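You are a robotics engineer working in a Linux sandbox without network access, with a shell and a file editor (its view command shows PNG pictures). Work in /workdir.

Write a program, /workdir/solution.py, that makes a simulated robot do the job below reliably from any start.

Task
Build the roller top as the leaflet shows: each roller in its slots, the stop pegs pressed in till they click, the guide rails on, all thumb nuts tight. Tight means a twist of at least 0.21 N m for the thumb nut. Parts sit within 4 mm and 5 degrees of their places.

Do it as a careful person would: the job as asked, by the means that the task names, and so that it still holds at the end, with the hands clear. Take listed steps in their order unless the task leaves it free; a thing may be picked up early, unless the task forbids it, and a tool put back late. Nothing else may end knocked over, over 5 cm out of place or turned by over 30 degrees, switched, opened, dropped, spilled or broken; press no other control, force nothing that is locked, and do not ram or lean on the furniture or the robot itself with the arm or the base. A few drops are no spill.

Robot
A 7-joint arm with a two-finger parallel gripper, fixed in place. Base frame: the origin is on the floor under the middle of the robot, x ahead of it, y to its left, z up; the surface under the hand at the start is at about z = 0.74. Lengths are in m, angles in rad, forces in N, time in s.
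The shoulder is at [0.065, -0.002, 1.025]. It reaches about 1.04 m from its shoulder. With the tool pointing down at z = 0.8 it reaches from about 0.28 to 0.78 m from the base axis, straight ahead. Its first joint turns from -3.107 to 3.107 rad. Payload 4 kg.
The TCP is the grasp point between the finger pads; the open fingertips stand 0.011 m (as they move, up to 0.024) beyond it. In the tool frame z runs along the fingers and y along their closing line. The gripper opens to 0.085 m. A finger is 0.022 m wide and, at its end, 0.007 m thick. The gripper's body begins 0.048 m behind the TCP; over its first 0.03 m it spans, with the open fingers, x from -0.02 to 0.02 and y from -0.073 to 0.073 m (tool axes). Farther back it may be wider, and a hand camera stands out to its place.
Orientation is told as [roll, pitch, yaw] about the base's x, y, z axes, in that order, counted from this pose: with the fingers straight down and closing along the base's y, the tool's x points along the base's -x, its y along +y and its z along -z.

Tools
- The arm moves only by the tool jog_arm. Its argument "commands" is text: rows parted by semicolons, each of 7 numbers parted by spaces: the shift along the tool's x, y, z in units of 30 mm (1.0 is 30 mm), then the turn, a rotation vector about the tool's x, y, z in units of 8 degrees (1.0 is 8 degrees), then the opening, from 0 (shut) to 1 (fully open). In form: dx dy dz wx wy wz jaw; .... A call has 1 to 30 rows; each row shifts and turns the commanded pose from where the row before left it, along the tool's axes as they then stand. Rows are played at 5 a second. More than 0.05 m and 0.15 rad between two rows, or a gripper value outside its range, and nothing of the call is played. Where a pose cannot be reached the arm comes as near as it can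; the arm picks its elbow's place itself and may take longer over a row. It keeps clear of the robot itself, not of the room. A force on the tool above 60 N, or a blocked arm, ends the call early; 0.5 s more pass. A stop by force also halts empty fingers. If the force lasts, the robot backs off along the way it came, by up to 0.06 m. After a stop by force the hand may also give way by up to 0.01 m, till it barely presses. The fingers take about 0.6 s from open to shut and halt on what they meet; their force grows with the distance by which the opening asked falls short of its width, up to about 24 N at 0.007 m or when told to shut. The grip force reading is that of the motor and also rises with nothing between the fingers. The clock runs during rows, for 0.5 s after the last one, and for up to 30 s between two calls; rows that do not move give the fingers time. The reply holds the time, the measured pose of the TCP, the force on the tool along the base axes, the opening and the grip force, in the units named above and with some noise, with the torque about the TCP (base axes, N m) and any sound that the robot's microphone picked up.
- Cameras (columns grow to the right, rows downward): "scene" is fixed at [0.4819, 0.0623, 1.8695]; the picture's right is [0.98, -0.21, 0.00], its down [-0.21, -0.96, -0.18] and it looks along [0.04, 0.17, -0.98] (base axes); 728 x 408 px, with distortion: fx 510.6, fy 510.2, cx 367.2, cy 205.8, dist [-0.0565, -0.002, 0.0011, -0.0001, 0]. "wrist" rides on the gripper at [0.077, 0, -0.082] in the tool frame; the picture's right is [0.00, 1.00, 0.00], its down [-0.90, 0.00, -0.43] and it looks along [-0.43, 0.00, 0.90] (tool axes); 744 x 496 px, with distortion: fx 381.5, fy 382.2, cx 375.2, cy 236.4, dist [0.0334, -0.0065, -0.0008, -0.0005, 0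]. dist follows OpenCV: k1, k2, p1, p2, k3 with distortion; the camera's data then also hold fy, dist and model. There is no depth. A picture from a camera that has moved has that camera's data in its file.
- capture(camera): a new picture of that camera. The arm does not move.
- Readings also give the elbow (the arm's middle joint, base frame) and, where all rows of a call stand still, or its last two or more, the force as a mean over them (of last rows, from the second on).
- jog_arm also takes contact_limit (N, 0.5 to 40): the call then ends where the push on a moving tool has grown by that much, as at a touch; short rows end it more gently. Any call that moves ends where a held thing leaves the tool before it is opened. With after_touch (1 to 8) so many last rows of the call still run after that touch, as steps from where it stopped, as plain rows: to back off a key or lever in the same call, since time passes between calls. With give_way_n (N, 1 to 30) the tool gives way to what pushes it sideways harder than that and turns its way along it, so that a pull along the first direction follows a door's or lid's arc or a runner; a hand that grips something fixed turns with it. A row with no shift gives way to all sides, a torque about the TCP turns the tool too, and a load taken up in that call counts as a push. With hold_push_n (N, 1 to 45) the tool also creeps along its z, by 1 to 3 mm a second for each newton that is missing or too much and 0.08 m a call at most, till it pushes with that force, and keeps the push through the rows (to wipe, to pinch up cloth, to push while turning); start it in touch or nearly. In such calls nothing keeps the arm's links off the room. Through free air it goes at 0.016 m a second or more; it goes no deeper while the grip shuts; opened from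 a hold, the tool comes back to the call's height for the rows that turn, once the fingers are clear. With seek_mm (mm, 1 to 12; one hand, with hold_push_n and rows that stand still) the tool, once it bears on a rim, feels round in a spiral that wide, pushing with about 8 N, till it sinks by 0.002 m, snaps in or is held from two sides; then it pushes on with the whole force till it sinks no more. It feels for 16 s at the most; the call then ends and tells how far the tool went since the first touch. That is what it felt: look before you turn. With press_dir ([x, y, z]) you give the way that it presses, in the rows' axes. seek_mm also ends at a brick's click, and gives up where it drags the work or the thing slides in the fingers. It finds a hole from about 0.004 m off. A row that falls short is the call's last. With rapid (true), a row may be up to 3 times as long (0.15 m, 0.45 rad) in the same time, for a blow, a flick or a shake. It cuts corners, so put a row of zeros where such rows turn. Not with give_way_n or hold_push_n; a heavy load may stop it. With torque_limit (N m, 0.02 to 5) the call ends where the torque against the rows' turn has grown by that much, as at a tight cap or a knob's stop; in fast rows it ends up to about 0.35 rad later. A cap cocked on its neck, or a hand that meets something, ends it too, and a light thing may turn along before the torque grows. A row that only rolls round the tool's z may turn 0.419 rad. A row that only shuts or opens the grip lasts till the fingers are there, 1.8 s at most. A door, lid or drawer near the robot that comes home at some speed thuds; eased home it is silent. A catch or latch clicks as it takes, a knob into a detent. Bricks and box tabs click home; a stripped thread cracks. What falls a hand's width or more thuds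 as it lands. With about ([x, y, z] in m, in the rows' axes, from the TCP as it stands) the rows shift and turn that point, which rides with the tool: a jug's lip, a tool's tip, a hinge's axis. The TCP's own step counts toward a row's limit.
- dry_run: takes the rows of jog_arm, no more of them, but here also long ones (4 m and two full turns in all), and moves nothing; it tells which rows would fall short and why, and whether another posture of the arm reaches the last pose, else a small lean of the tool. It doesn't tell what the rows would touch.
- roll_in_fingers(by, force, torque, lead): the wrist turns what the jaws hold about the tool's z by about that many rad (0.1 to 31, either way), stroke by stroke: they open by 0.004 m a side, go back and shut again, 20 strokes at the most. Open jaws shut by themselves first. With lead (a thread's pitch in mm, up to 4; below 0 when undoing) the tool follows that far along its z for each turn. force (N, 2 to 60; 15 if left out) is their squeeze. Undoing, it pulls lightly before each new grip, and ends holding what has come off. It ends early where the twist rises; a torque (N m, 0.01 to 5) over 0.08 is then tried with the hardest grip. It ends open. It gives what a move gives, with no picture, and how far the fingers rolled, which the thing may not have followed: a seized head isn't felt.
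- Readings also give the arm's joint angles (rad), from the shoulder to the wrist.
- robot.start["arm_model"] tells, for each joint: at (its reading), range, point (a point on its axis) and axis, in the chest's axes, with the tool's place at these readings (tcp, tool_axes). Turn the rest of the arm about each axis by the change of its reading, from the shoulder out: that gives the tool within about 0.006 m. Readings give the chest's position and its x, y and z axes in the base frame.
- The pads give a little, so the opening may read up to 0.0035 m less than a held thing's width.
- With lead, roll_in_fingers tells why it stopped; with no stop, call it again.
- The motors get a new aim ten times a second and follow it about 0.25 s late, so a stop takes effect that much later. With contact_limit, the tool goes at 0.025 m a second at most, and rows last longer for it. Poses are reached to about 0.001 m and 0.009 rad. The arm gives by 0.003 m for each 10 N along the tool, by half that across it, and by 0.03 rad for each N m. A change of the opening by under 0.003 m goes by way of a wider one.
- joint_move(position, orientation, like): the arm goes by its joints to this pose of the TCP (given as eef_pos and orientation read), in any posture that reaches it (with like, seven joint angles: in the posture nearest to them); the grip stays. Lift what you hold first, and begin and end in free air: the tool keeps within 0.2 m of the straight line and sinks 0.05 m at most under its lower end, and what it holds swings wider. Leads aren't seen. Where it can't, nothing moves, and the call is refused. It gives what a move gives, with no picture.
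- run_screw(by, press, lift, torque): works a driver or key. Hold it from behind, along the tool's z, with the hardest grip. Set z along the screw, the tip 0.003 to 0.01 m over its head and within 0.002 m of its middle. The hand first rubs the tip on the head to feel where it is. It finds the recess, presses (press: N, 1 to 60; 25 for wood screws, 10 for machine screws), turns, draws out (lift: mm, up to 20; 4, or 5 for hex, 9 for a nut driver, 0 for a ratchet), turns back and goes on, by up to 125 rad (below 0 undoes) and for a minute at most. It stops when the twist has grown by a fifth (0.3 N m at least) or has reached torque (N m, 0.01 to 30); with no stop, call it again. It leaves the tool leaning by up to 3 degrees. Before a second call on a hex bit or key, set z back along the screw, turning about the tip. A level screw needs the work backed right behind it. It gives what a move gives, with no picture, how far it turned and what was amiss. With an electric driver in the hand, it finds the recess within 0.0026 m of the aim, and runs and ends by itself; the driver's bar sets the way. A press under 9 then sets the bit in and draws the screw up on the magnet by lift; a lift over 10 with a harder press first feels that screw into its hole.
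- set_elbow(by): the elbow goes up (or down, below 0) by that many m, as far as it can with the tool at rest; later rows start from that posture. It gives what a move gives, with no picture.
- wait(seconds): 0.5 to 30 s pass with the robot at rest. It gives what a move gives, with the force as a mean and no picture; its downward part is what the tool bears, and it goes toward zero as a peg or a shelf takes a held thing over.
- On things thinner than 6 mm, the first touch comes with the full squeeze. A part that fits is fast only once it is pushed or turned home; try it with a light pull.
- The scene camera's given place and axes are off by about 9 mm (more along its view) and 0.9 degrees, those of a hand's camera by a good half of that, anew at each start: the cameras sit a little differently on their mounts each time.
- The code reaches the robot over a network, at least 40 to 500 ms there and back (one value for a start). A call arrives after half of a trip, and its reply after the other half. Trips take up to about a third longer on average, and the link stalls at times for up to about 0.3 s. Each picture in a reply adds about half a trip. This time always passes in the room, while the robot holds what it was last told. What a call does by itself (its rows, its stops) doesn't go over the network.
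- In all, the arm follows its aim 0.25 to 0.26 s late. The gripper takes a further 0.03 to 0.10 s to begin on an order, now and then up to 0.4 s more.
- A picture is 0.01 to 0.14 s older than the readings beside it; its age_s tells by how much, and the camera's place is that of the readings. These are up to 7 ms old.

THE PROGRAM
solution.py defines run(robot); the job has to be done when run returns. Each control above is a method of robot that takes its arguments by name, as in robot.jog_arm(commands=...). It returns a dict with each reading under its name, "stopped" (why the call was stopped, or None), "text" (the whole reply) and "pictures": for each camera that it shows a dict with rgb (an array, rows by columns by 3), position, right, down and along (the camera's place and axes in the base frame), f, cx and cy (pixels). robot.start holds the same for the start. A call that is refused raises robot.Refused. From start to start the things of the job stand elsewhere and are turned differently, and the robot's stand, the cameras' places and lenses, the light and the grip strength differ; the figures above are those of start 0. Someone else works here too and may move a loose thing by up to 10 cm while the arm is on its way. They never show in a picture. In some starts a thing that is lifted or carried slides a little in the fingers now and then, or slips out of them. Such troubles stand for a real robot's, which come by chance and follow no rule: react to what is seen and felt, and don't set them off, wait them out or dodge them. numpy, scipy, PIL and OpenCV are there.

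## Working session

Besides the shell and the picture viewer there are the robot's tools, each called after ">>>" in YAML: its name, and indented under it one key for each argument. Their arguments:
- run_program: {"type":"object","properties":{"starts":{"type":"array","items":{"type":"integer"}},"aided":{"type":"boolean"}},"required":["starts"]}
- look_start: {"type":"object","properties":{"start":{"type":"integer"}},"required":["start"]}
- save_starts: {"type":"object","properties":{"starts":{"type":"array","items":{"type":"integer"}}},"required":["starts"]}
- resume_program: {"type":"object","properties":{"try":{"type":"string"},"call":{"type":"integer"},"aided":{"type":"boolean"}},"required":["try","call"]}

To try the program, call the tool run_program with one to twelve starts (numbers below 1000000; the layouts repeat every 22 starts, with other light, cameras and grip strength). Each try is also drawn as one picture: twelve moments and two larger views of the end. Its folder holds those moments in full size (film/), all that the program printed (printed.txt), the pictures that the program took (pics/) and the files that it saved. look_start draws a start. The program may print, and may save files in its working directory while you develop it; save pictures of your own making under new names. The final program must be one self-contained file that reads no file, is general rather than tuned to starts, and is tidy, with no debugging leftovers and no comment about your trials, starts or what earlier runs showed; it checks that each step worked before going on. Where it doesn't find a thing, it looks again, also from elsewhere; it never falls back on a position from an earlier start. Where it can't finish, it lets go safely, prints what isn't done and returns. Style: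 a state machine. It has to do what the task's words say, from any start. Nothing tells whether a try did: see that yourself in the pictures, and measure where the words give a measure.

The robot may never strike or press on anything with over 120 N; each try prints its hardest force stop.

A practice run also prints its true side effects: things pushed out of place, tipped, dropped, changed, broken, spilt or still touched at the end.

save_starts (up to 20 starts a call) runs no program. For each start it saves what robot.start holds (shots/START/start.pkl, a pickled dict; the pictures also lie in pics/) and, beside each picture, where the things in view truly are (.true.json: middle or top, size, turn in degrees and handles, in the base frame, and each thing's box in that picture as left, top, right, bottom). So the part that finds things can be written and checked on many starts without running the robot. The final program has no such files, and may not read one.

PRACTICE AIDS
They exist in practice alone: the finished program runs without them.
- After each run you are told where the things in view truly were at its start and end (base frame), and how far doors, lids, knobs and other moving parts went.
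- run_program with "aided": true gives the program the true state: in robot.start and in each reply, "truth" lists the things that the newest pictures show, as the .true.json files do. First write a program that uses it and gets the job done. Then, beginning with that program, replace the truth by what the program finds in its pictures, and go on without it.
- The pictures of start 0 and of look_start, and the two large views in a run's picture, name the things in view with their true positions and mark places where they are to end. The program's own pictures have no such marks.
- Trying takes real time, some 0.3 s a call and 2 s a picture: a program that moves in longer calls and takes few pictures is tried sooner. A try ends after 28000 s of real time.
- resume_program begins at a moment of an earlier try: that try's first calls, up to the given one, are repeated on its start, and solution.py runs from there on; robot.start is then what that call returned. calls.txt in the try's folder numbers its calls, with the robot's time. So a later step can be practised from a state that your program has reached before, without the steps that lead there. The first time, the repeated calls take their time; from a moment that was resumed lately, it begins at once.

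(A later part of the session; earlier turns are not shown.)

```bash
cd /workdir && cat dev/x_probe.py && cat dev/p3_arm.py && cat dev/dbg.py dev/build.py
```

```text
class Probe(Builder):
    def __init__(self, robot):
        super().__init__(robot)
        self.seats = [s for s in self.seats if s.kind in (RAIL, NUT) and 'left' in s.name and 'rear' not in s.name]
        self.mode = int(robot.start['pictures']['scene']['f'] * 10) % 2
        log('MODE', self.mode)
    def survey(self):
        r = super().survey()
        self.parts = [p for p in self.parts if p.kind is not NUT] + [Part(k, pose(t['centre'], turn(Z*np.radians(t['yaw']+90*k.long)))) for t in self.T for k in (BRAKE, PLAIN, PEG, NUT) if t['name'] == k.name and k is not NUT] + [p for p in self.parts if p.kind is NUT]
        return r
    T = []
    def place(self):
        arm, job, kind = self.arm, self.job, self.job.part.kind
        offs = [(-1.3, 0, 0), (0, 2.0, 0), (0, 0, 8), (0, 0, 0)] if kind is RAIL else [(2, 0, 0), (0, 0, 0)]
        for o in offs[:-1]:
            if job.misses: break
            goal = turned(shifted(job.goal, self.target(job.seat)[:3, :2] @ o[:2] * 0.001), Z * o[2] * .001, job.goal[:3, 3])
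            arm.settle(within_reach(shifted(goal, Z * (self.carry_height() - goal[2, 3]))), shifted(goal, Z * (kind.entry + 0.004)))
            arm.feel(-Z * (kind.entry + 0.012), 3.5, 0.003)
            g = self.gap()
            self.feel_home()
            log('PROBE', kind.name, o, g * 1e3, self.gap() * 1e3, between(job.goal, arm.tool) * 1e3)
            arm.move(shifted(arm.aim, Z * (kind.entry + .008 - self.gap())), step=.008)
            self.align()
        return super().place()
    def yaw(self):
        self.look()
        return [(t['yaw'], t['centre'][2]) for t in _T[0] if t['name'] == 'thumb nut' and t['centre'][2] > .79]
    def tighten(self):
        arm, stud, wide = self.arm, self.target(self.job.seat)[:3, 3], NUT.width + .01
        log('YAW0', self.yaw())
        for T in (0.15, 0.2, 0.25, 0.3, 0.3, 0.4, 0.6):
            if self.mode == 0:
                arm.reply = self.robot.roll_in_fingers(by=3, force=30, torque=T, lead=1)
                log(arm.reply['text'][-420:].replace('\n', ' | ')); trace(arm, ''); arm.aim = arm.tool; arm.jaw = arm.opening
                log('YAW', T, self.yaw())
            else:
                arm.play([(arm.aim, wide)] * 2 + arm.rolling(polar(arm.tool)[3] - 0.8, wide, 0.41)); arm.grip(0)
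                free = arm.play(arm.rolling(1.6, 0, 0.08), torque_limit=T)
                log('YAW', T, free, 0.8 - polar(arm.tool)[3], self.yaw())
        arm.grip(wide)
        arm.move(arm.aim @ pose(-0.035 * Z), step=0.012, rest=0)
        return State.FINISH
def run(robot):
    Probe(robot).run()


# --------------------------------------------------------------------------------------- arm

ROW_SHIFT, ROW_TURN, ROWS_PER_CALL = 0.03, np.radians(8), 30
FLIP = turn(X * np.pi)
UPRIGHT = np.diag([-1.0, 1.0, -1.0])
CAMERA_IN_TOOL = pose((0.077, 0, -0.082), turn(Y * -CAMERA_LEAN) @ turn(Z * np.pi / 2))


class Trouble(Exception):
    """A step did not go as it should."""


def azimuth_of(point):
    return np.arctan2(point[1] - SHOULDER[1], point[0] - SHOULDER[0])


def radius_of(point):
    return np.linalg.norm(point[:2] - SHOULDER[:2])


def around(azimuth, radius, height):
    return SHOULDER * (1, 1, 0) + (radius * np.cos(azimuth), radius * np.sin(azimuth), height)


def between(a, b):
    """The shift and the turn that lead from one pose to another, in base axes."""
    return np.r_[b[:3, 3] - a[:3, 3], turn_of(b[:3, :3] @ a[:3, :3].T)]


def posture(tool):
    """With the elbow up: the wrist's distance from the shoulder, the upper arm's lean, the wrist's bend."""
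    wrist = tool[:3, 3] - WRIST_BACK * tool[:3, 2] - SHOULDER
    stretch = np.linalg.norm(wrist)
    slope = np.arccos(wrist[2] / stretch)
    upper, fore = (np.arccos(np.clip((a * a + stretch ** 2 - b * b) / (2 * a * stretch), -1, 1))
                   for a, b in ((UPPER_ARM, FOREARM), (FOREARM, UPPER_ARM)))
    outward = unit(wrist * (1, 1, 0))
    return stretch, slope - upper, np.pi - slope - fore - np.arctan2(tool[:3, 2] @ outward, -tool[2, 2])


def within_reach(tool):
    """The pose, shifted in or out as far as the arm needs to reach it at ease."""
    outward = 0.003 * turn(Z * azimuth_of(tool[:3, 3])) @ X
    for _ in range(100):
        stretch, lean, _ = posture(tool)
        if stretch > REACH:
            tool = shifted(tool, -outward)
        elif stretch < NEAREST or lean < 0.28:
            tool = shifted(tool, outward)
        else:
            break
    return tool


def polar(tool):
    """Azimuth, radius, height, twist (0 with the camera outward), pitch and roll."""
    azimuth = azimuth_of(tool[:3, 3])
    heading, roll, pitch = Rotation.from_matrix(tool[:3, :3] @ FLIP).as_euler("ZXY")
    return np.array([azimuth, radius_of(tool[:3, 3]), tool[2, 3], wrap(heading - azimuth), -pitch, roll])


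def from_polar(q):
    return pose(around(*q[:3]), tool_axes(q[0] + q[3], q[4], q[5]))


def viewpoint(target, distance, heading, pitch=CAMERA_LEAN):
    """The tool pose at which the camera looks at the target from that far."""
    axes = tool_axes(heading, pitch) @ CAMERA_IN_TOOL[:3, :3]
    return within_reach(pose(target - distance * axes[:, 2], axes) @ inverse(CAMERA_IN_TOOL))


class Arm:
    """Moves the tool. aim is where it has been told to be, tool is where it is."""

    def __init__(self, robot):
        self.robot, self.reply = robot, robot.start
        self.aim, self.jaw = self.tool, self.opening
        self.keep_off, self.heard = [], ""

    @property
    def tool(self):
        axes = Rotation.from_euler("xyz", self.reply["orientation"]).as_matrix() @ UPRIGHT
        return pose(self.reply["eef_pos"], axes)

    @property
    def opening(self):
        return self.reply["opening"]

    @property
    def stopped(self):
        return self.reply["stopped"]

    @property
    def force(self):
        return np.array(self.reply.get("mean force", self.reply["ft_force"]))

    def play(self, rows, **limits):
        """Plays rows of (pose, opening). Tells whether all of them were played."""
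        for first in range(0, len(rows), ROWS_PER_CALL):
            lines = []
            for target, self.jaw in rows[first:first + ROWS_PER_CALL]:
                step, self.aim = inverse(self.aim) @ target, target
                numbers = (*step[:3, 3] / ROW_SHIFT, *turn_of(step[:3, :3]) / ROW_TURN,
                           np.clip(self.jaw / FULL_OPENING, 0, 1))
                lines.append(" ".join(f"{n:.5f}" for n in numbers))
            self.reply = self.robot.jog_arm(commands=";".join(lines), **limits)
            self.heard += str(self.reply.get("heard", ""))
            trace(self, limits)  #D
            if self.stopped or "hold_push_n" in limits:
                self.aim = self.tool
            if self.stopped:
                return False
        return True

    def rows_along(self, waypoints, jaw, step, start=None):
        rows, start = [], self.aim if start is None else start
        for goal in waypoints:
            change = between(start, goal)
            count = int(max(np.linalg.norm(change[:3]) / step, np.linalg.norm(change[3:]) / 0.14)) + 1
            rows += [(nudged(start, change * (k + 1) / count, np.eye(3)), jaw) for k in range(count)]
            start = goal
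        return rows

    def move(self, *waypoints, jaw=None, step=0.035, rest=1):
        """Goes through free air, straight from each pose to the next."""
        self.run(self.rows_along(waypoints, self.jaw if jaw is None else jaw, step), rest)

    def run(self, rows, rest):
        if not self.play(rows + rows[-1:] * rest):
            raise Trouble(f"the arm was stopped: {self.stopped}")
        miss = between(self.aim, self.tool)
        distance = np.linalg.norm(miss[:3])
        self.aim = nudged(self.aim, (0.25 if distance < 0.0016 else 0.8) * miss, np.eye(3))
        if distance > 0.012:
            log(self.reply['text'])  #D
            raise Trouble("the arm did not get there")

    def travel(self, goal, height, jaw=None, rest=3):
        """Rises to the height, swings round the base and comes down on the goal."""
        self.raise_elbow()
        start, end = polar(self.aim), polar(goal)
        joint = self.reply["joint angles"][6]
        start[3] = joint + wrap(start[3] - joint)
        start[2], end[2] = max(start[2], height), max(end[2], height)
        change = np.abs(end - start)
        count = int(max(np.hypot(change[0] * max(start[1], end[1]), np.hypot(*change[1:3])) / 0.033,
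                        (change[0] + np.linalg.norm(change[3:])) / 0.13)) + 2
        route = [self.drawn_in(within_reach(from_polar(q))) for q in np.linspace(start, end, count)]
        rise = self.rows_along(route[:1], self.jaw, 0.02)
        self.run(rise + self.rows_along(route[1:] + [goal], self.jaw if jaw is None else jaw, 0.035, route[0]), rest)

    def drawn_in(self, tool):
        """The pose, drawn toward the base till the hand is clear of what stands tall."""
        inward = -0.005 * turn(Z * azimuth_of(tool[:3, 3])) @ X
        for _ in range(30):
            if all(solid.distance(carry(tool, hand_points(0.05))).min() > 0.015 for solid in self.keep_off):
                break
            tool = shifted(tool, inward)
        return tool

    def raise_elbow(self):
        wrist = carry(self.tool, -WRIST_BACK * Z)
        if abs((self.reply["elbow"] - SHOULDER) @ unit(np.cross(Z, wrist - SHOULDER))) > 0.1:
            log('elbow', self.reply['elbow'], self.reply['joint angles'])  #D
            self.reply = self.robot.set_elbow(by=0.2)
            self.aim = self.tool
            log('   ->', self.reply['elbow'], self.reply['joint angles'])  #D

    def settle(self, *waypoints, step=0.02):
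        """Like move, but corrects what the arm falls short by, as long as it touches nothing."""
        self.move(*waypoints, step=step)
        for _ in range(3):
            miss = between(self.tool, waypoints[-1])
            if np.linalg.norm(self.force) > 8:
                raise Trouble("the hand has met something")
            if np.linalg.norm(miss[:2]) < 0.0011 and abs(miss[2]) < 0.0016:
                break
            self.move(waypoints[-1])

    def feel(self, by, limit, step=0.005):
        """Goes on by that much, or till a touch. Tells whether there was a touch."""
        return not self.play(self.rows_along([shifted(self.aim, by)], self.jaw, step), contact_limit=limit)

    def bear_down(self, poses, force, **more):
        """Goes through the poses, all the while pushing down with that force."""
        down = (self.aim[:3, :3].T @ -Z).round(4).tolist()
        self.play([(p, self.jaw) for p in poses], hold_push_n=force, press_dir=down, **more)

    def grip(self, opening, rest=0):
        self.play([(self.aim, opening)] * (1 + rest))

    def rolling(self, by, jaw, step):
        """The rows that turn the tool about its own axis."""
        count = int(abs(by) / step) + 1
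        return [(self.aim @ pose(axes=turn(Z * by * (k + 1) / count)), jaw) for k in range(count)]

    def twist_about(self, point, readings):
        """The mean torque with which the hand turns a thing clockwise about the upright through the point."""
        twists = []
        for _ in range(readings):
            twists.append(self.reply["wrist_torque"][2] + np.cross(self.tool[:3, 3] - point, self.force)[2])
            self.grip(self.jaw)
        return np.mean(twists)


# DEBUG
import pickle, time
_L = open('log.txt', 'w')
_NOW = [0.0]
def _f(x):
    if isinstance(x, (float, np.floating)): return '%.4g' % x if abs(x) < 1 else '%.2f' % x
    if isinstance(x, np.ndarray): return '[' + ' '.join(_f(v) for v in x.round(4).ravel()) + ']'
    if isinstance(x, (list, tuple)): return '(' + ' '.join(_f(v) for v in x) + ')'
    return str(x)
def log(*a):
    print('%6.1f' % _NOW[0], *[_f(x) for x in a], file=_L, flush=True)
def trace(arm, limits):
    r = arm.reply; _NOW[0] = r['time_s']
    log('      .', limits or '', np.array(r['eef_pos']), 'e', (between(arm.aim, arm.tool) * 1e3).round(1), 'F', arm.force.round(1), 'T', np.array(r['wrist_torque']), 'o', r['opening'], r['grasp_force'], r.get('heard', ''), (r['stopped'] or '')[:200])
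_N = [0]
def keep(view, reply, builder):
    _N[0] += 1
    job = builder.job
    pickle.dump(dict(picture={k: v for k, v in view.picture.items() if k != 'rgb'}, png=cv2.imencode('.png', view.picture['rgb'][:, :, ::-1])[1], tool=view.tool, opening=view.opening,
                     mount=builder.mount, tint=builder.tint, frame=builder.frame, truth=reply.get('truth'), held=job and job.held, kind=job and job.part.kind.name,
                     place=job and job.part.place, filled=[s.filled for s in builder.seats]), open('v%03d.pkl' % _N[0], 'wb'))
    log('picture', _N[0])
    _T[0] = reply.get('truth') or []
_T = [[]]
def near(kind, place):
    ts = [t for t in _T[0] if t['name'] == kind.name]
    if not ts: return ''
    t = min(ts, key=lambda t: np.linalg.norm(t['centre'] - place[:3, 3]))
    return 'true-est', ((t['centre'] - place[:3, 3]) * 1e3).round(1), t['yaw'], t.get('tilt')
import sys,re
src=''.join(open(f'/workdir/dev/{f}.py').read() for f in ('p1_head','p2_find','p3_arm','p4_plan','p5_job'))
if len(sys.argv)>1 and sys.argv[1]=='final':
    src=''.join(l for l in src.splitlines(True) if not l.rstrip().endswith('#D'))
else:
    src+=open('/workdir/dev/dbg.py').read()
    for f in sys.argv[1:]: src+='\n'+open(f).read()
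compile(src,'solution.py','exec')
open('/workdir/solution.py','w').write(src)
print(len(src.splitlines()),'lines')
```

```bash
cd /workdir && cat dev/p1_head.py
```

```text
"""Builds the roller top: brake rollers, plain rollers, stop pegs, guide rails, thumb nuts.

The scene camera tells roughly where the work lies. Everything else is measured with the wrist
camera, by fitting edge models of the parts to its pictures, and checked by touch.
Lengths are in m, angles in rad, forces in N. Poses are 4 x 4 matrices in the base frame.
"""
import enum
import functools
import itertools
from dataclasses import dataclass

import cv2
import numpy as np
from scipy.spatial.transform import Rotation

# The frame, from its middle on the table: x toward the peg holes, z up.
FRAME_HALF = 0.175
WALL_IN, WALL_OUT, WALL_TOP = 0.0645, 0.0805, 0.034
SLOT_X = -0.150 + 0.044 * np.arange(7)
SLOT_HALF, SLOT_MOUTH, SLOT_FLOOR = 0.0046, 0.0068, 0.020
PLATE_TOP = 0.007
BAR_X, BAR_TOP = 0.1408, 0.026
HOLE_X, HOLE_Y, HOLE_R, PEG_SEAT_Z = 0.158, 0.028, 0.0053, 0.037
STUD_X, STUD_Y, STUD_R, STUD_TOP = 0.128, 0.0725, 0.0029, 0.0608

# The parts, each from its middle. Rollers and rails lie along x, pegs and nuts stand along z.
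ROLLER_R, ROLLER_BODY, ROLLER_CAP, ROLLER_PIN_R = 0.014, 0.059, 0.062, 0.004
PEG_R, PEG_HALF, PEG_BODY = 0.00975, 0.025, (-0.0102, 0.0238)
RAIL_R, RAIL_HALF, RAIL_HOLE_R = 0.008, 0.170, 0.0036
NUT_R, NUT_HALF, NUT_BODY = 0.0141, 0.0085, (-0.0035, 0.0074)

TABLE_Z = 0.74
RACK_Z = 0.020
BRAKE_SLOTS = (3, 6)

# The hand and the arm.
TIP = 0.0237
PAD_HALF = 0.011
FULL_OPENING = 0.085
SHOULDER = np.array([0.06, 0.0, 1.025])
UPPER_ARM, FOREARM, WRIST_BACK = 0.4208, 0.3145, 0.3095
NEAREST, REACH, MOST_TWIST = 0.26, 0.726, 2.6
CAMERA_LEAN = 0.445

X, Y, Z = np.eye(3)


# ---------------------------------------------------------------------------------- geometry

def wrap(angle):
    return (angle + np.pi) % (2 * np.pi) - np.pi


def unit(v):
    return v / (np.linalg.norm(v, axis=-1, keepdims=True) + 1e-12)


def ramp(value, low, high):
    return np.clip((value - low) / (high - low), 0, 1)


def turn(vector):
    return Rotation.from_rotvec(vector).as_matrix()


def turn_of(matrix):
    return Rotation.from_matrix(matrix).as_rotvec()


def pose(position=(0, 0, 0), axes=np.eye(3)):
    result = np.eye(4)
    result[:3, :3], result[:3, 3] = axes, position
    return result


def inverse(p):
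    return pose(-p[:3, :3].T @ p[:3, 3], p[:3, :3].T)


def carry(p, points):
    return np.asarray(points) @ p[:3, :3].T + p[:3, 3]


def shifted(p, by):
    return pose(p[:3, 3] + by, p[:3, :3])


def turned(p, vector, about):
    r = turn(vector)
    return pose(about + r @ (p[:3, 3] - about), r @ p[:3, :3])


def yaw_of(p):
    return np.arctan2(p[1, 0], p[0, 0])


def tool_axes(heading, pitch=0.0, roll=0.0):
    """Fingers down with the camera toward heading; pitch swings the fingers that way too."""
    return turn(Z * heading) @ turn(X * (np.pi + roll)) @ turn(Y * pitch)


def apart(a, b):
    return np.linalg.norm(a[:2, 3] - b[:2, 3])


@dataclass
class Solid:
    """A box with rounded edges that may hide a thing or stand in the hand's way."""
    place: np.ndarray
    half: tuple
    radius: float = 0.0

    def distance(self, points):
        q = np.abs(carry(inverse(self.place), points)) - self.half + self.radius
        return np.linalg.norm(np.maximum(q, 0), axis=-1) + np.minimum(q.max(-1), 0) - self.radius

    def hides(self, points, eye):
        back = inverse(self.place)
        p = carry(back, points)
        ray = carry(back, eye) - p + 1e-9
        half = np.array(self.half) - 0.0004
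        a, b = (-half - p) / ray, (half - p) / ray
        enter, leave = np.minimum(a, b).max(1), np.maximum(a, b).min(1)
        return (leave > enter) & (leave > 0) & (enter < 1)


def block(place, low, high):
    low, high = np.array(low), np.array(high)
    return Solid(place @ pose((low + high) / 2), np.abs(high - low) / 2)


def hand_boxes(opening):
    """Corners of the boxes that make up the two fingers, in the tool frame."""
    half, back = opening / 2, 0.013 * (opening / FULL_OPENING) ** 3
    boxes = [((-PAD_HALF, half, -0.014), (PAD_HALF, half + 0.0075, TIP)),
             ((-0.008, half, -0.020), (0.008, half + 0.0135, 0.015)),
             ((-0.019, min(half, 0.012), -0.050), (0.019, half + 0.0135, -0.019)),
             ((-0.0135, half, -0.050), (0.0135, half + 0.033, -0.020))]
    return [(np.array(low) * (1, side, 1) - Z * back, np.array(high) * (1, side, 1) - Z * back)
            for low, high in boxes for side in (-1, 1)]


HAND_BODY = (((-0.020, -0.073, -0.078), (0.020, 0.073, -0.048)), ((-0.040, -0.064, -0.150), (0.040, 0.064, -0.078)),
             ((0.040, -0.045, -0.125), (0.102, 0.045, -0.070)), ((-0.062, -0.030, -0.130), (-0.040, 0.030, -0.088)),
             ((-0.048, -0.048, -0.330), (0.082, 0.048, -0.150)))


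def skin(low, high, spacing):
    """Points on the faces of a box."""
    ticks = [np.linspace(a, b, int(abs(b - a) / spacing) + 2) for a, b in zip(low, high)]
    points = np.array(list(itertools.product(*ticks)))
    return points[(np.isclose(points, low) | np.isclose(points, high)).any(1)]


@functools.lru_cache(maxsize=None)
def hand_points(opening):
    return np.vstack([skin(*box, 0.009) for box in hand_boxes(opening)] + [skin(*box, 0.025) for box in HAND_BODY])


def corners(low, high):
    return np.array(list(itertools.product(*zip(low, high))))


# ---------------------------------------------------------------------------------- pictures

def table_tint(pictures):
    """The commonest bright colour of downward pictures, which is that of the table."""
    rgb = np.concatenate([p["rgb"][::4, ::4].reshape(-1, 3) for p in pictures]) + 1.0
    rgb = rgb[(rgb.sum(1) > np.median(rgb.sum(1))) & (rgb.max(1) < 250)]
    hue = np.log(rgb[:, [0, 2]] / rgb[:, [1]])
    counts, red, blue = np.histogram2d(*hue.T, bins=100, range=[(-0.75, 0.75)] * 2)
    i, j = np.unravel_index(cv2.GaussianBlur(counts, (0, 0), 1.2).argmax(), counts.shape)
    return np.median(rgb[np.abs(hue - (red[i], blue[j])).max(1) < 0.05], axis=0)


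def camera_pose(picture):
    axes = np.array([picture["right"], picture["down"], picture["along"]]).T
    return pose(picture["position"], turn(turn_of(axes)))


class View:
    """A picture with its camera. That of the wrist sits at mount on the tool."""

    def __init__(self, picture, tint, tool=None, mount=None, opening=None, margin=4):
        self.picture, self.tool, self.opening = picture, tool, opening
        self.rgb = cv2.GaussianBlur(picture["rgb"].astype(np.float32), (0, 0), 0.7)
        self.size = np.array(self.rgb.shape[1::-1])
        self.tint = np.float32(tint)
        self.layers = {}
        self.set_mount(mount, margin)

    def set_mount(self, mount, margin=4):
        """Places the camera, and marks the pixels that the fingers leave open."""
        self.camera = camera_pose(self.picture) if self.tool is None else self.tool @ mount
        self.eye = self.camera[:3, 3]
        hand = np.zeros(self.rgb.shape[:2], np.uint8)
        if self.tool is not None:
            for box in hand_boxes(self.opening):
                outline = self.project(carry(self.tool, corners(*box)))
                cv2.fillConvexPoly(hand, cv2.convexHull(outline.astype(np.int32)), 1)
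            hand = cv2.dilate(hand, np.ones((2 * margin + 1,) * 2, np.uint8))
        self.open = np.float32(hand == 0)

    def project(self, points):
        p = self.picture
        q = (points - self.eye) @ self.camera[:3, :3]
        depth = np.maximum(q[..., 2], 1e-3)
        x, y = np.clip(q[..., 0] / depth, -2, 2), np.clip(q[..., 1] / depth, -2, 2)
        k1, k2, p1, p2 = p["dist"][:4]
        r = x * x + y * y
        gain = 1 + k1 * r + k2 * r * r
        return np.stack([p["f"] * (x * gain + 2 * p1 * x * y + p2 * (r + 2 * x * x)) + p["cx"],
                         p["fy"] * (y * gain + p1 * (r + 2 * y * y) + 2 * p2 * x * y) + p["cy"]], -1)

    @staticmethod
    def read(image, pixels, how=cv2.INTER_LINEAR):
        pixels = np.float32(pixels)
        return cv2.remap(image, pixels[..., 0], pixels[..., 1], how)

    def colour(self, name):
        """How much each pixel looks like the named colour, from 0 to 1."""
        if not self.layers:
            soft = (cv2.GaussianBlur(self.rgb, (0, 0), 0.7) + 2) / self.tint
            r, g, b = soft[..., 0], soft[..., 1], soft[..., 2]
            cool, green = np.log(b / r), np.log(g / r)
            plain = ramp(np.abs(cool), 0.15, 0.08) * ramp(np.abs(green), 0.10, 0.05)
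            lit = g[(plain > 0.9) & (g > 0.5)]
            value = soft.mean(2) / (np.median(lit) if lit.size > 0.05 * g.size else 1.0)
            table = plain * ramp(value, 0.35, 0.5)
            red = ramp(green, -0.55, -0.85) * ramp(cool, -0.2, -0.4)
            yellow = ramp(np.log(b / g), -0.16, -0.32) * ramp(green / np.minimum(cool, -0.01), 0.36, 0.27)
            grey = ramp(cool, 0.06, 0.15) * ramp(cool, 0.9, 0.6)
            self.layers = {
                "table": table, "thing": 1 - table, "red": red, "yellow": yellow,
                "blue": ramp(cool, 0.6, 0.95) * ramp(np.log(b / g), 0.3, 0.5),
                "grey": grey * ramp(value, 0.27, 0.42),
                "paper": grey * ramp(value, 0.5, 0.7),
                "dark": ramp(value, 0.62, 0.42) * ramp(cool, -0.2, -0.05) * ramp(cool, 0.9, 0.6),
                "wood": ramp(cool, -0.15, -0.28) * ramp(green, -0.1, -0.18) * (1 - red) * (1 - yellow)}
        return np.float32(self.layers[name])


def share(views, colour, points, solids=()):
    """The mean of a colour over the points, wherever they are in sight."""
    total, count = 0.0, 0
    for view in views:
        visible = in_sight(points, view.eye, solids)
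        if len(visible):
            pixels = view.project(visible)[None]
            seen = view.read(view.open, pixels) > 0.9
            total, count = total + view.read(view.colour(colour), pixels)[seen].sum(), count + seen.sum()
    return total / max(count, 1)


def from_above(views, colour, centre, radius, step):
    """A map of a colour on the level plane through centre, from -0.5 to 0.5 (0: unseen), and its points."""
    ticks = np.arange(-radius, radius, step)
    grid = centre + ticks[None, :, None] * X + ticks[:, None, None] * Y
    total = count = np.zeros(grid.shape[:2], np.float32)
    for view in views:
        pixels = view.project(grid)
        seen = view.read(view.open, pixels) > 0.9
        total, count = total + (view.read(view.colour(colour), pixels) - 0.5) * seen, count + seen
    return total / np.maximum(count, 1), grid


# ------------------------------------------------------------------------------- edge models
# An edge sample is a row: its point, the way its edge runs, and the way into its surface.

def line(a, b, count, inward=Z):
    a, b = np.array(a, float), np.array(b, float)
    points = a + (b - a) * (np.arange(count)[:, None] + 1) / (count + 1)
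    return np.hstack([points, np.tile(unit(b - a), (count, 1)), np.tile(inward, (count, 1))])


def ring(centre, radius, count, axis=Z, inward=1.0):
    u = Y if axis[0] else X
    angle = np.arange(count)[:, None] * 2 * np.pi / count
    out = np.cos(angle) * u + np.sin(angle) * np.cross(axis, u)
    return np.hstack([centre + radius * out, np.cross(axis, out), -inward * out])


def flanks(eye, axis, radius, low, high, count, base=np.zeros(3)):
    """The two straight edges that a cylinder shows to the eye."""
    toward = eye - base - ((eye - base) @ axis) * axis
    cosine = min(radius / np.linalg.norm(toward), 0.9)
    edges = []
    for side in (-1, 1):
        out = cosine * unit(toward) + side * np.sqrt(1 - cosine ** 2) * np.cross(axis, unit(toward))
        edges.append(line(base + radius * out + low * axis, base + radius * out + high * axis, count, -out))
    return np.vstack(edges)


def cylinder(eye, axis, radius, low, high, count, capped=False):
    """The outline of a cylinder; if capped, that of its side alone."""
    edges = [flanks(eye, axis, radius, low, high, count)]
    for end, way in ((low, -axis), (high, axis)):
        rim = ring(end * axis, radius, 40, axis)
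        side_seen = (unit(eye - rim[:, :3]) * -rim[:, 6:]).sum(1)
        if (eye - end * axis) @ way > 0 and not capped:
            edges.append(rim[side_seen < 0])
        else:
            rim[:, 6:] = -way
            edges.append(rim[side_seen > (0.25 if capped else 0)])
    return np.vstack(edges)


def roller_edges(eye):
    return cylinder(eye, X, ROLLER_R, -ROLLER_BODY, ROLLER_BODY, 30, capped=True)


def peg_edges(eye):
    return cylinder(eye, Z, PEG_R, *PEG_BODY, 10)


def nut_edges(eye):
    top = ring(NUT_BODY[1] * Z, NUT_R, 40)
    return np.vstack([cylinder(eye, Z, NUT_R, *NUT_BODY, 4), top[(unit(eye - top[:, :3]) * top[:, 6:]).sum(1) < -0.2]])


def rail_edges(eye):
    half = np.array([RAIL_HALF, RAIL_R, RAIL_R])
    edges = [ring(np.array([x, 0, RAIL_R]), RAIL_HOLE_R, 16, inward=-1.0) for x in (-STUD_X, STUD_X)]
    for (i, j, k), a, b in itertools.product(((0, 1, 2), (1, 0, 2), (2, 0, 1)), (-1, 1), (-1, 1)):
        along, u, v = np.eye(3)[[i, j, k]]
        if (a * eye[j] > half[j]) != (b * eye[k] > half[k]):
            middle = a * half[j] * u + b * half[k] * v
            edges.append(line(middle - half[i] * along, middle + half[i] * along,
                              (70, 6, 2)[i], -unit(a * u + b * v)))
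    return np.vstack(edges)


def teeth(gap):
    return zip(np.r_[-FRAME_HALF, SLOT_X + gap], np.r_[SLOT_X - gap, FRAME_HALF])


def frame_solids(place, slotted=False):
    solids = [block(place, (BAR_X, -WALL_IN, 0), (FRAME_HALF, WALL_IN, BAR_TOP)),
              block(place, (-FRAME_HALF, -WALL_IN, 0), (FRAME_HALF, WALL_IN, PLATE_TOP))]
    for s in (-1, 1):
        spans = [(-FRAME_HALF, FRAME_HALF, SLOT_FLOOR if slotted else WALL_TOP)]
        if slotted:
            spans += [(a, b, WALL_TOP - 0.003) for a, b in teeth(SLOT_HALF)]
            spans += [(a, b, WALL_TOP) for a, b in teeth(SLOT_MOUTH)]
        else:
            solids += [Solid(place @ pose((x, s * STUD_Y, STUD_TOP / 2)), (0.003, 0.003, STUD_TOP / 2))
                       for x in (-STUD_X, STUD_X)]
        solids += [block(place, (a, s * WALL_IN, 0), (b, s * WALL_OUT, top)) for a, b, top in spans]
    return solids


def fixed_frame_edges():
    edges = [line((x, -0.06, z), (x, 0.06, z), 16)
             for x, z in ((BAR_X, BAR_TOP), (FRAME_HALF, BAR_TOP), (-FRAME_HALF, PLATE_TOP))]
    for s in (-1, 1):
        edges.append(ring(np.array([HOLE_X, s * HOLE_Y, BAR_TOP]), HOLE_R, 14))
        edges.append(line((-FRAME_HALF, s * WALL_OUT, PLATE_TOP), (FRAME_HALF, s * WALL_OUT, PLATE_TOP), 16))
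        for a, b in teeth(SLOT_MOUTH):
            edges.append(line((a, s * WALL_IN, WALL_TOP), (b, s * WALL_IN, WALL_TOP), 5))
            edges.append(line((a, s * WALL_OUT, WALL_TOP), (b, s * WALL_OUT, WALL_TOP), 3))
            edges += [line((x, s * WALL_IN, WALL_TOP), (x, s * WALL_OUT, WALL_TOP),
                           4 if abs(x) == FRAME_HALF else 2) for x in (a, b)]
        for x, y in itertools.product(SLOT_X, (s * WALL_IN, s * WALL_OUT)):
            edges.append(line((x - SLOT_HALF, y, SLOT_FLOOR), (x + SLOT_HALF, y, SLOT_FLOOR), 1))
            edges += [line((x + d, y, SLOT_FLOOR + 0.001), (x + d, y, WALL_TOP - 0.005), 2)
                      for d in (-SLOT_HALF, SLOT_HALF)]
    return np.vstack(edges)


FRAME_EDGES = fixed_frame_edges()
FRAME_BODY = frame_solids(pose(), slotted=True)


def in_sight(edges, eye, solids):
    hidden = np.zeros(len(edges), bool)
    for solid in solids:
        hidden |= solid.hides(edges[:, :3], eye)
    return edges[~hidden]


def frame_edges(eye):
    studs = [flanks(eye, Z, STUD_R, WALL_TOP + 0.002, STUD_TOP - 0.001, 5, np.array([x, y, 0]))
             for x in (-STUD_X, STUD_X) for y in (-STUD_Y, STUD_Y)]
    return in_sight(np.vstack([FRAME_EDGES] + studs), eye, FRAME_BODY)


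@dataclass(frozen=True)
class Kind:
    name: str
    edges: object
    colour: str
    half: tuple             # of the box around it
    width: float = 0.0      # between the fingers
    rest: float = 0.0       # height of its middle where it waits
    low: float = 0.0        # how far under its middle the fingertips may reach
    entry: float = 0.0      # how far over its seat it first meets the frame
    home: float = 0.0       # how far over its seat it may come to rest when it is set down

    @property
    def long(self):
        return self.half[0] > 0.05

    def solid(self, place):
        return Solid(place, self.half, 0.0 if self is RAIL else 0.7 * min(self.half))


ROLLER_BOX = (ROLLER_CAP, ROLLER_R, ROLLER_R)
FRAME = Kind("roller frame", frame_edges, "thing", (FRAME_HALF, WALL_OUT, WALL_TOP))
BRAKE = Kind("brake roller", roller_edges, "blue", ROLLER_BOX, 0.028, RACK_Z, 0.012, 0.014, 0.003)
PLAIN = Kind("plain roller", roller_edges, "grey", ROLLER_BOX, 0.028, RACK_Z, 0.012, 0.014, 0.003)
PEG = Kind("stop peg", peg_edges, "red", (PEG_R, PEG_R, PEG_HALF), 0.020, PEG_HALF, 0.001, 0.015, 0.0135)
RAIL = Kind("guide rail", rail_edges, "yellow", (RAIL_HALF, RAIL_R, RAIL_R), 0.016, RAIL_R, 0.003, 0.027, 0.003)
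NUT = Kind("thumb nut", nut_edges, "dark", (NUT_R, NUT_R, NUT_HALF), 0.028, NUT_HALF, 0.006, 0.011, 0.008)
ROLLERS = (BRAKE, PLAIN)
BUILD_ORDER = (BRAKE, PLAIN, PEG, RAIL, NUT)


# ----------------------------------------------------------------------------------- fitting

PROFILE_STEP = 0.5
SCATTER = np.random.default_rng(0).uniform(-1, 1, (4000, 6))


@dataclass
class Fit:
    place: np.ndarray
    support: float = 0.0    # share of the edge samples in sight that found an edge
    found: int = 0          # how many did
    seen: float = 0.0       # share of the edge samples that is in sight
    spread: np.ndarray = None


@dataclass
class Profiles:
    """Edge strength across the model's edges in one view, and how the edges move with the pose."""
    points: np.ndarray
    slope: np.ndarray
    offsets: np.ndarray
    strength: np.ndarray
    total: int

    def rows(self, about, axes):
        return np.hstack([self.slope @ axes, np.cross(self.points - about, self.slope) @ axes])

    def peaks(self):
        """The offset of the likeliest edge for each sample, and whether there is one."""
        s = self.strength
        crest = (s[:, 1:-1] >= s[:, :-2]) & (s[:, 1:-1] > s[:, 2:])
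        near = np.exp(-0.5 * (self.offsets[1:-1] / self.offsets[-1]) ** 2)
        k = (crest * s[:, 1:-1] * near).argmax(1) + 1
        before, peak, after = (s[np.arange(len(s)), k + d] for d in (-1, 0, 1))
        fine = np.clip(0.5 * (before - after) / np.minimum(before - 2 * peak + after, -1e-6), -0.5, 0.5)
        return self.offsets[k] + fine * PROFILE_STEP, crest.any(1) & (peak > 0.03)


def profiles(view, kind, place, solids, span):
    edges = kind.edges(carry(inverse(place), view.eye))
    total, axes = len(edges), place[:3, :3]
    edges = np.hstack([carry(place, edges[:, :3]), edges[:, 3:6] @ axes.T, edges[:, 6:] @ axes.T])
    edges = in_sight(edges, view.eye, solids)
    pixels = view.project(edges[:, :3])
    inside = (pixels > 4).all(1) & (pixels < view.size - 5).all(1)
    inside[inside] = view.open[pixels[inside, 1].astype(int), pixels[inside, 0].astype(int)] > 0
    if inside.sum() < 4:
        return None
    points, pixels, edges = edges[inside, :3], pixels[inside], edges[inside]
    motion = np.stack([view.project(points + 1e-4 * e) - pixels for e in (X, Y, Z)], -1) / 1e-4
    along = unit(np.einsum("nij,nj->ni", motion, edges[:, 3:6]))
    across = np.c_[-along[:, 1], along[:, 0]]
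    across *= np.where(np.einsum("ni,nij,nj->n", across, motion, edges[:, 6:]) > 0, -1, 1)[:, None]
    count = int(span / PROFILE_STEP) + 5
    offsets = np.arange(-count, count + 1) * PROFILE_STEP
    track = pixels[:, None] + offsets[None, :, None] * across[:, None]
    rgb = sum(view.read(view.rgb, track + d * along[:, None], cv2.INTER_CUBIC) for d in (-1, 0, 1)) / 3
    step = np.linalg.norm(rgb[:, 5:-3] - rgb[:, 3:-5], axis=2)
    strength = step / (np.linalg.norm(rgb, axis=2).mean(1, keepdims=True) + 60)
    if kind is not FRAME:
        colour = view.read(view.colour(kind.colour), track)
        weight = ramp(colour[:, :-8] - colour[:, 8:], 0.05, 0.4)
        if kind is PLAIN:       # it may lie against the frame, which is as grey
            weight = np.maximum(weight, 0.5 * colour[:, :-8])
        if kind is NUT:         # its top may shine grey, and the frame's floor is as dark
            weight = np.maximum(weight, 0.7 * np.maximum(colour, view.read(view.colour("grey"), track))[:, :-8])
        if kind is RAIL:        # its holes are yellow inside, but dark
            weight = np.maximum(weight, ramp(rgb[:, :-8, 0] / (rgb[:, 8:, 0] + 5), 1.5, 2.0))
        strength *= weight
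    strength *= view.read(view.open, track[:, 4:-4]) > 0.9
    return Profiles(points, np.einsum("ni,nij->nj", across, motion), offsets[4:-4], strength, total)


def nudged(place, change, axes):
    return shifted(turned(place, axes @ change[3:], place[:3, 3]), axes @ change[:3])


def robust_step(rows, offsets, prior, pull, scale=2.0):
    """Least squares for rows @ step = offsets that discounts outliers and keeps near pull."""
    step = np.zeros(rows.shape[1])
    for _ in range(6):
        weight = 1 / (1 + ((offsets - rows @ step) / scale) ** 2)
        normal = (rows.T * weight) @ rows + np.diag(prior ** -2.0)
        step = np.linalg.solve(normal, (rows.T * weight) @ offsets + pull / prior ** 2)
        scale = max(0.6, scale * 0.7)
    return step, np.sqrt(np.diag(np.linalg.inv(normal)))


def all_profiles(view, kind, place, solids, span, built):
    """The profiles of a model and of the parts built into it, which are given as (kind, local pose)."""
    bodies = [k.solid(place @ local) for k, local in built]
    taken = [profiles(view, kind, place, [*solids, *bodies], span)]
    for (k, local), own in zip(built, bodies):
        others = [body for body in bodies if body is not own]
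        taken.append(profiles(view, k, place @ local, [*solids, *others, *frame_solids(place)], span))
    return [p for p in taken if p is not None]


def vote(views, kind, place, solids, play, axes, built):
    """The change of pose within play that brings the most edge samples onto edges."""
    changes = np.vstack([np.zeros(6), SCATTER * play])
    score = np.zeros(len(changes))
    for view in views:
        scale = view.picture["f"] / np.linalg.norm(view.eye - place[:3, 3])
        span = np.clip(scale * (max(play[:3]) + 0.5 * max(kind.half) * max(play[3:])), 4, 60)
        for p in all_profiles(view, kind, place, solids, span, built):
            soft = cv2.GaussianBlur(np.float32(np.tanh(p.strength / 0.08)), (0, 1), 1 + span / 8, sigmaY=0.01)
            index = (p.rows(place[:3, 3], axes) @ changes.T - p.offsets[0]) / PROFILE_STEP + 0.5
            score += np.take_along_axis(soft, np.clip(index, 0, soft.shape[1] - 1).astype(int), 1).sum(0)
    return changes[(score * (1 - 0.03 * ((changes / play) ** 2).sum(1))).argmax()]


def fit(views, kind, guess, play, solids=(), axes=None, search=True, built=()):
    """Fits a model. play bounds the shifts along and the turns about the given axes."""
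    axes = guess[:3, :3] if axes is None else axes
    play = np.maximum(play, 1e-6)
    place, total = guess, np.zeros(6)
    if search:
        for part in (1.0, 0.35):
            change = vote(views, kind, place, solids, play * part, axes, built)
            place, total = nudged(place, change, axes), total + change
    for span in (4.0, 3.0, 2.5):
        taken = [p for view in views for p in all_profiles(view, kind, place, solids, span, built)]
        if not taken:
            return Fit(guess)
        rows = np.vstack([p.rows(place[:3, 3], axes) for p in taken])
        offsets, valid = (np.concatenate(part) for part in zip(*(p.peaks() for p in taken)))
        change, spread = robust_step(rows[valid], offsets[valid], play / 2, -total)
        place, total = nudged(place, change, axes), total + change
    good = valid & (np.abs(offsets - rows @ change) < (1.6 if kind is NUT else 1.1))
    return Fit(place, good.mean(), int(good.sum()), len(good) / sum(p.total for p in taken), spread)


def calibrate(views, places, mount):
    """The camera's true mount and the frame's pose, from the frame as fitted in each view."""
    place = places[0]
    prior = np.array([0.02, 0.02, 0.0005, 1e-5, 1e-5, 0.05] + [0.006] * 3 + [0.01] * 3)
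    total = np.zeros(12)
    total[2] = place[2, 3] - TABLE_Z
    for span in (2.5, 5.0, 4.0, 3.0, 2.5, 2.5):
        rows, offsets = [], []
        for view, own in zip(views, places):
            p = profiles(view, FRAME, own, (), span)
            offset, valid = p.peaks()
            gap = p.points - carry(place @ inverse(own), p.points)
            offsets.append((offset + (p.slope * gap).sum(1))[valid])
            rows.append(np.hstack([p.rows(place[:3, 3], np.eye(3)), -p.rows(view.eye, view.camera[:3, :3])])[valid])
        rows, offsets = np.vstack(rows), np.concatenate(offsets)
        change = robust_step(rows, offsets, prior, -total, scale=2.0 if places[0] is places[-1] else 20.0)[0]
        total += change
        place = nudged(place, change[:6], np.eye(3))
        mount = mount @ pose(change[6:9], turn(change[9:]))
        places = [place] * len(views)
        for view in views:
            view.set_mount(mount, 8)
    return mount, place
```

```bash
cd /workdir && cat dev/p2_find.py dev/p4_plan.py; python3 dev/build.py dev/x_probe.py
```

```text
# ----------------------------------------------------------------------------------- finding

MAP_STEP = 0.003
LEAFLET_HALF, LEAFLET_LEAN = (0.21, 0.15), np.radians(30)
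CLUTTER_TOP = 0.024


@dataclass(eq=False)
class Part:
    kind: Kind
    place: np.ndarray

    @property
    def solid(self):
        return self.kind.solid(self.place)


def matches(image, grid, stencil, size, yaws, spacing):
    """Yields the poses at which a stencil, given as (inside, outside) of u and v, suits the map best."""
    ticks = MAP_STEP * np.arange(-int(size / MAP_STEP), int(size / MAP_STEP) + 1)
    x, y = np.meshgrid(ticks, ticks)
    best, best_yaw = np.full(image.shape, -1, np.float32), np.zeros(image.shape)
    for yaw in yaws:
        inside, outside = stencil(x * np.cos(yaw) + y * np.sin(yaw), y * np.cos(yaw) - x * np.sin(yaw))
        kernel = np.float32(inside / inside.sum() - outside / outside.sum())
        score = cv2.filter2D(image, -1, kernel, borderType=cv2.BORDER_CONSTANT)
        best_yaw[score > best] = yaw
        best = np.maximum(best, score)
    while best.max() > 0.25:
        at = np.unravel_index(best.argmax(), best.shape)
        place = pose(grid[at], turn(Z * best_yaw[at]))
        yield best[at], place
        best[(np.abs(carry(inverse(place), grid)[..., :2]) < spacing).all(-1)] = -1


def candidates(views, kind, centre, radius, height):
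    """Yields the places, best first, where something has the outline and colour of the kind."""
    length, width = kind.half[:2]
    rounding = 0.0 if kind.long else width

    def stencil(u, v):
        gap = Solid(pose(), (length, width, 1.0), rounding).distance(np.stack([u, v, 0 * u], -1))
        return gap < -0.001, (gap > 0.003) & (gap < 0.012)

    image, grid = from_above(views, kind.colour, np.r_[centre[:2], height], radius + length, MAP_STEP)
    yaws = np.linspace(0, np.pi, int(np.clip(3.5 * length / width, 36, 72)), endpoint=False) if kind.long else [0.0]
    return matches(image, grid, stencil, np.hypot(length, width) + 0.012, yaws, (length + 0.012, width + 0.012))


def on_table(frame):
    return pose((*frame[:2, 3], TABLE_Z), turn(Z * yaw_of(frame)))


def find_frame(views, centre, radius, solids, built):
    for _, place in itertools.islice(candidates(views, FRAME, centre, radius, TABLE_Z + 0.015), 4):
        fits = [fit(views, FRAME, on_table(place) @ pose(axes=turn(Z * half_turn)), (0.02, 0.02, 0.006, 0, 0, 0.08),
                    solids, built=built) for half_turn in (0, np.pi)]
        best = max(fits, key=lambda f: f.support)
        log('frame?', [(f.support, f.found) for f in fits])  #D
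        if best.support > 0.55 and best.found > 80:
            return on_table(best.place)
    return None


def find_leaflet(views, frame):
    """The leaflet leans back from its lower edge, which parts the table from its paper."""
    def stencil(u, v):
        inside = (np.abs(u) < LEAFLET_HALF[0] - 0.01) & (v > 0) & (v < 0.03)
        return inside, 1.0 * (np.abs(u) < LEAFLET_HALF[0]) * (v < 0) * (v > -0.012) + \
            1.0 * (np.abs(np.abs(u) - LEAFLET_HALF[0] - 0.035) < 0.025) * (v > 0) * (v < 0.03)

    image, grid = from_above(views, "paper", frame[:3, 3], 0.55, MAP_STEP)
    yaws = azimuth_of(frame[:3, 3]) - np.pi / 2 + np.linspace(-1, 1, 50)
    for score, place in itertools.islice(matches(image, grid, stencil, 0.28, yaws, (0.3, 0.03)), 6):
        if score > 0.4 and apart(place, frame) < 0.36 and radius_of(place[:3, 3]) > radius_of(frame[:3, 3]):
            leaning = place @ pose(axes=turn(X * -LEAFLET_LEAN))
            return [block(leaning, (-LEAFLET_HALF[0], 0, 0), (LEAFLET_HALF[0], 0.08, 2 * LEAFLET_HALF[1]))]
    return []


def over_frame(frame, place, margin=0.0):
    return (np.abs(carry(inverse(frame), place[:3, 3])[:2]) < np.array(FRAME.half[:2]) + margin).all()


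def find_parts(views, kind, wanted, frame, solids):
    """As many as are wanted of the parts of a kind that wait on the table."""
    height = TABLE_Z + kind.rest
    play = (0.012, 0.008, 0.006, 0, 0, 0.06) if kind.long else (0.008, 0.008, 0.002, 0, 0, 0)
    found = []
    for score, place in itertools.islice(candidates(views, kind, frame[:3, 3], 0.66, height), 14):
        if len(found) == wanted:
            break
        if over_frame(frame, place, 0.012 * (kind is PLAIN)) or not share(views, kind.colour, place[None, :3, 3], solids):
            continue
        result = fit(views, kind, place, play, solids)
        log('cand', kind.name, score, result.support, result.found, result.place[:3, 3])  #D
        if result.found >= 20 and result.support > 0.5 and result.support + score > 1.2 and \
                all(apart(result.place, part.place) > kind.width for part in found):
            found.append(Part(kind, result.place))
    return found


class Clutter:
    """The wooden things on the table, as something that low fingers have to keep away from."""

    def __init__(self, views, centre):
        image, grid = from_above(views, "wood", np.r_[centre[:2], TABLE_Z + 0.015], 0.7, MAP_STEP)
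        wood = cv2.morphologyEx(np.uint8(image > 0), cv2.MORPH_OPEN, np.ones((3, 3), np.uint8))
        self.gaps = MAP_STEP * (cv2.distanceTransform(1 - wood, cv2.DIST_L2, 3) -
                                cv2.distanceTransform(wood, cv2.DIST_L2, 3))
        self.corner = grid[0, 0, :2]

    def distance(self, points):
        i, j = np.moveaxis(np.clip((points[..., :2] - self.corner) / MAP_STEP + 0.5, 0, len(self.gaps) - 1), -1, 0)
        return np.maximum(self.gaps[j.astype(int), i.astype(int)], points[..., 2] - TABLE_Z - CLUTTER_TOP)


# ---------------------------------------------------------------------------------- planning

RAIL_GRIP_OFFSET = 0.052    # brings a hole of the held rail into the picture
HEADINGS = np.linspace(0, 2 * np.pi, 24, endpoint=False)


@dataclass(eq=False)
class Seat:
    name: str
    kind: Kind
    local: np.ndarray           # where its part belongs, on the frame
    filled: bool = False
    fast: bool = False
    sits: np.ndarray = None     # where its part has been seen to sit


def make_seats():
    seats = [Seat(f"slot {k + 1}", BRAKE if k in BRAKE_SLOTS else PLAIN,
                  pose((x, 0, SLOT_FLOOR + ROLLER_PIN_R), turn(Z * np.pi / 2))) for k, x in enumerate(SLOT_X)]
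    for side, s in (("left", 1), ("right", -1)):
        seats.append(Seat(f"the {side} hole", PEG, pose((HOLE_X, s * HOLE_Y, PEG_SEAT_Z))))
        seats.append(Seat(f"the {side} wall", RAIL, pose((0, s * STUD_Y, WALL_TOP + RAIL_R))))
        seats += [Seat(f"the {end} {side} stud", NUT, pose((x, s * STUD_Y, WALL_TOP + 2 * RAIL_R + NUT_HALF)))
                  for end, x in (("front", STUD_X), ("rear", -STUD_X))]
    return seats


def strain(tool):
    """How awkward it is for the arm to work at this pose and a little above it."""
    stretch, lean, bend = posture(tool)
    highest, twist = posture(shifted(tool, 0.035 * Z))[0], abs(polar(tool)[3])
    if stretch < NEAREST or max(stretch, highest) > REACH or twist > MOST_TWIST:
        return np.inf
    return 0.05 * twist + 0.6 * ramp(twist, 2.1, MOST_TWIST) + ramp(bend, 0.45, 0.0) + ramp(lean, 0.35, 0.1) + \
        0.2 * ramp(highest, REACH - 0.015, REACH)


def crowding(tool, opening, solids):
    """How near the hand comes to things."""
    points = carry(tool, hand_points(round(opening, 3)))
    gaps = np.array([solid.distance(points).min() for solid in solids] + [1.0])
    return (1.5 * ramp(gaps, 0.010, 0.0) ** 2 + 800 * np.maximum(0.001 - gaps, 0)).sum()


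def droop(axes, opening):
    """How far the lowest corner of a fingertip hangs under the middle between the tips."""
    return PAD_HALF * abs(axes[2, 0]) + (opening / 2 + 0.0075) * abs(axes[2, 1])


def lowered(point, axes, floor):
    """The pose with the tool's axis through the point and the middle between the fingertips at floor."""
    return pose(point + ((floor - point[2]) / axes[2, 2] - TIP) * axes[:, 2], axes)


def grasps(part):
    """Yields the ways to take hold of a part: (cost, pose of the tool, opening on the way down)."""
    kind, place = part.kind, part.place
    middle, sides, rolls, offsets, rooms = place[:3, 3], (0, np.pi), [0], {0: 0}, (0.018, 0.010)
    if kind in ROLLERS:
        pitches, rolls = (-0.2, 0, 0.15, 0.3, 0.45, 0.6, 0.75), np.linspace(-0.24, 0.24, 7)
        offsets = {0: 0, -0.018: 0.4, -0.034: 1.2}
    elif kind is RAIL:
        pitches, rooms = (0, 0.1, 0.2, 0.3), (0.018, 0.010, 0.006)
        offsets = {RAIL_GRIP_OFFSET: 0, 0.07: 0.8, 0.03: 0.8, 0: 1.0}
    else:
        pitches, sides = (-0.2, 0, 0.1, 0.2, 0.3, 0.4, 0.5, 0.6), HEADINGS
        middle = middle + Z * (0.011 if kind is PEG else 0.0015)
    for side, pitch, roll, along, room in itertools.product(sides, pitches, rolls, offsets, rooms):
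        heading, opening = yaw_of(place) + side, kind.width + room
        axes = tool_axes(heading, pitch, roll)
        floor = place[2, 3] - kind.low + droop(axes, opening)
        cost = (1.5 if kind in ROLLERS else 3) * abs(pitch) + 14 * abs(roll) + offsets[along] + 40 * (0.018 - room)
        yield cost, lowered(middle + along * turn(Z * heading) @ X, axes, floor), opening


def in_hand(tool, part):
    """The part's pose in the tool frame, once the closing pads have squared it up."""
    held = inverse(tool) @ part.place
    if part.kind.long:
        x = unit(held[:3, 0] * (1, 0, 1))
        x *= np.sign(x[0])
    else:
        x = np.cross(-Y, unit(held[:3, 2] * (1, 0, 1)))
    return pose(held[:3, 3] * (1, 0, 1), np.c_[x, -Y, np.cross(x, -Y)])


def placings(kind, held, target, solids):
    """The poses of the tool that bring the held part onto the target, as (cost, pose)."""
    found = []
    for angle in (0, np.pi) if kind.long else HEADINGS:
        tool = target @ pose(axes=turn(Z * angle)) @ inverse(held)
        cost = strain(shifted(tool, Z * max(kind.entry - 0.02, 0)))
        if cost < np.inf:
            found.append((cost + 0.3 * crowding(tool, kind.width + 0.003, solids), tool))
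    return found


def nearest_placing(kind, options, tool):
    """The best of the placings, given that the part has to be swung there from the tool's pose."""
    twist = polar(tool)[3]
    weight = 0.5 if kind is RAIL else 0.1
    return min(((cost + weight * abs(polar(goal)[3] - twist), goal) for cost, goal in options),
               key=lambda option: option[0], default=(np.inf, None))


@dataclass
class Job:
    """One part on its way to one seat."""
    part: Part
    seat: Seat
    grasp: np.ndarray
    opening: float
    held: np.ndarray
    goal: np.ndarray
    cost: float
    misses: int = 0

    def aim_at(self, target):
        """Sets the goal so that the part, as it is held, comes onto the target."""
        angle = yaw_of(inverse(target) @ self.goal @ self.held)
        if self.part.kind.long:
            angle = np.pi * round(angle / np.pi)
        self.goal = target @ pose(axes=turn(Z * angle)) @ inverse(self.held)


def plan(part, seats, frame, near_part, near_seat):
    """The best grasp of a part and seat for it, far seats first, or None if the arm can reach none."""
    ways = sorted(((cost + strain(tool), tool, opening) for cost, tool, opening in grasps(part)), key=lambda w: w[0])
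    best, known = None, {}
    for cost, tool, opening in ways:
        bound = best.cost if best else 20.0
        if cost >= bound:
            break
        cost += crowding(tool, opening, near_part)
        held = in_hand(tool, part)
        for seat in seats if cost < bound else ():
            key = (seat, (np.round(held * 500) + 0.0).tobytes())
            if key not in known:
                known[key] = placings(part.kind, held, frame @ seat.local, near_seat)
            more, goal = nearest_placing(part.kind, known[key], tool)
            more += REACH + 0.2 - radius_of(carry(frame, seat.local[:3, 3]))
            if cost + more < bound:
                best = Job(part, seat, tool, opening, held, goal, cost + more)
                bound = best.cost
    return best
1520 lines
```

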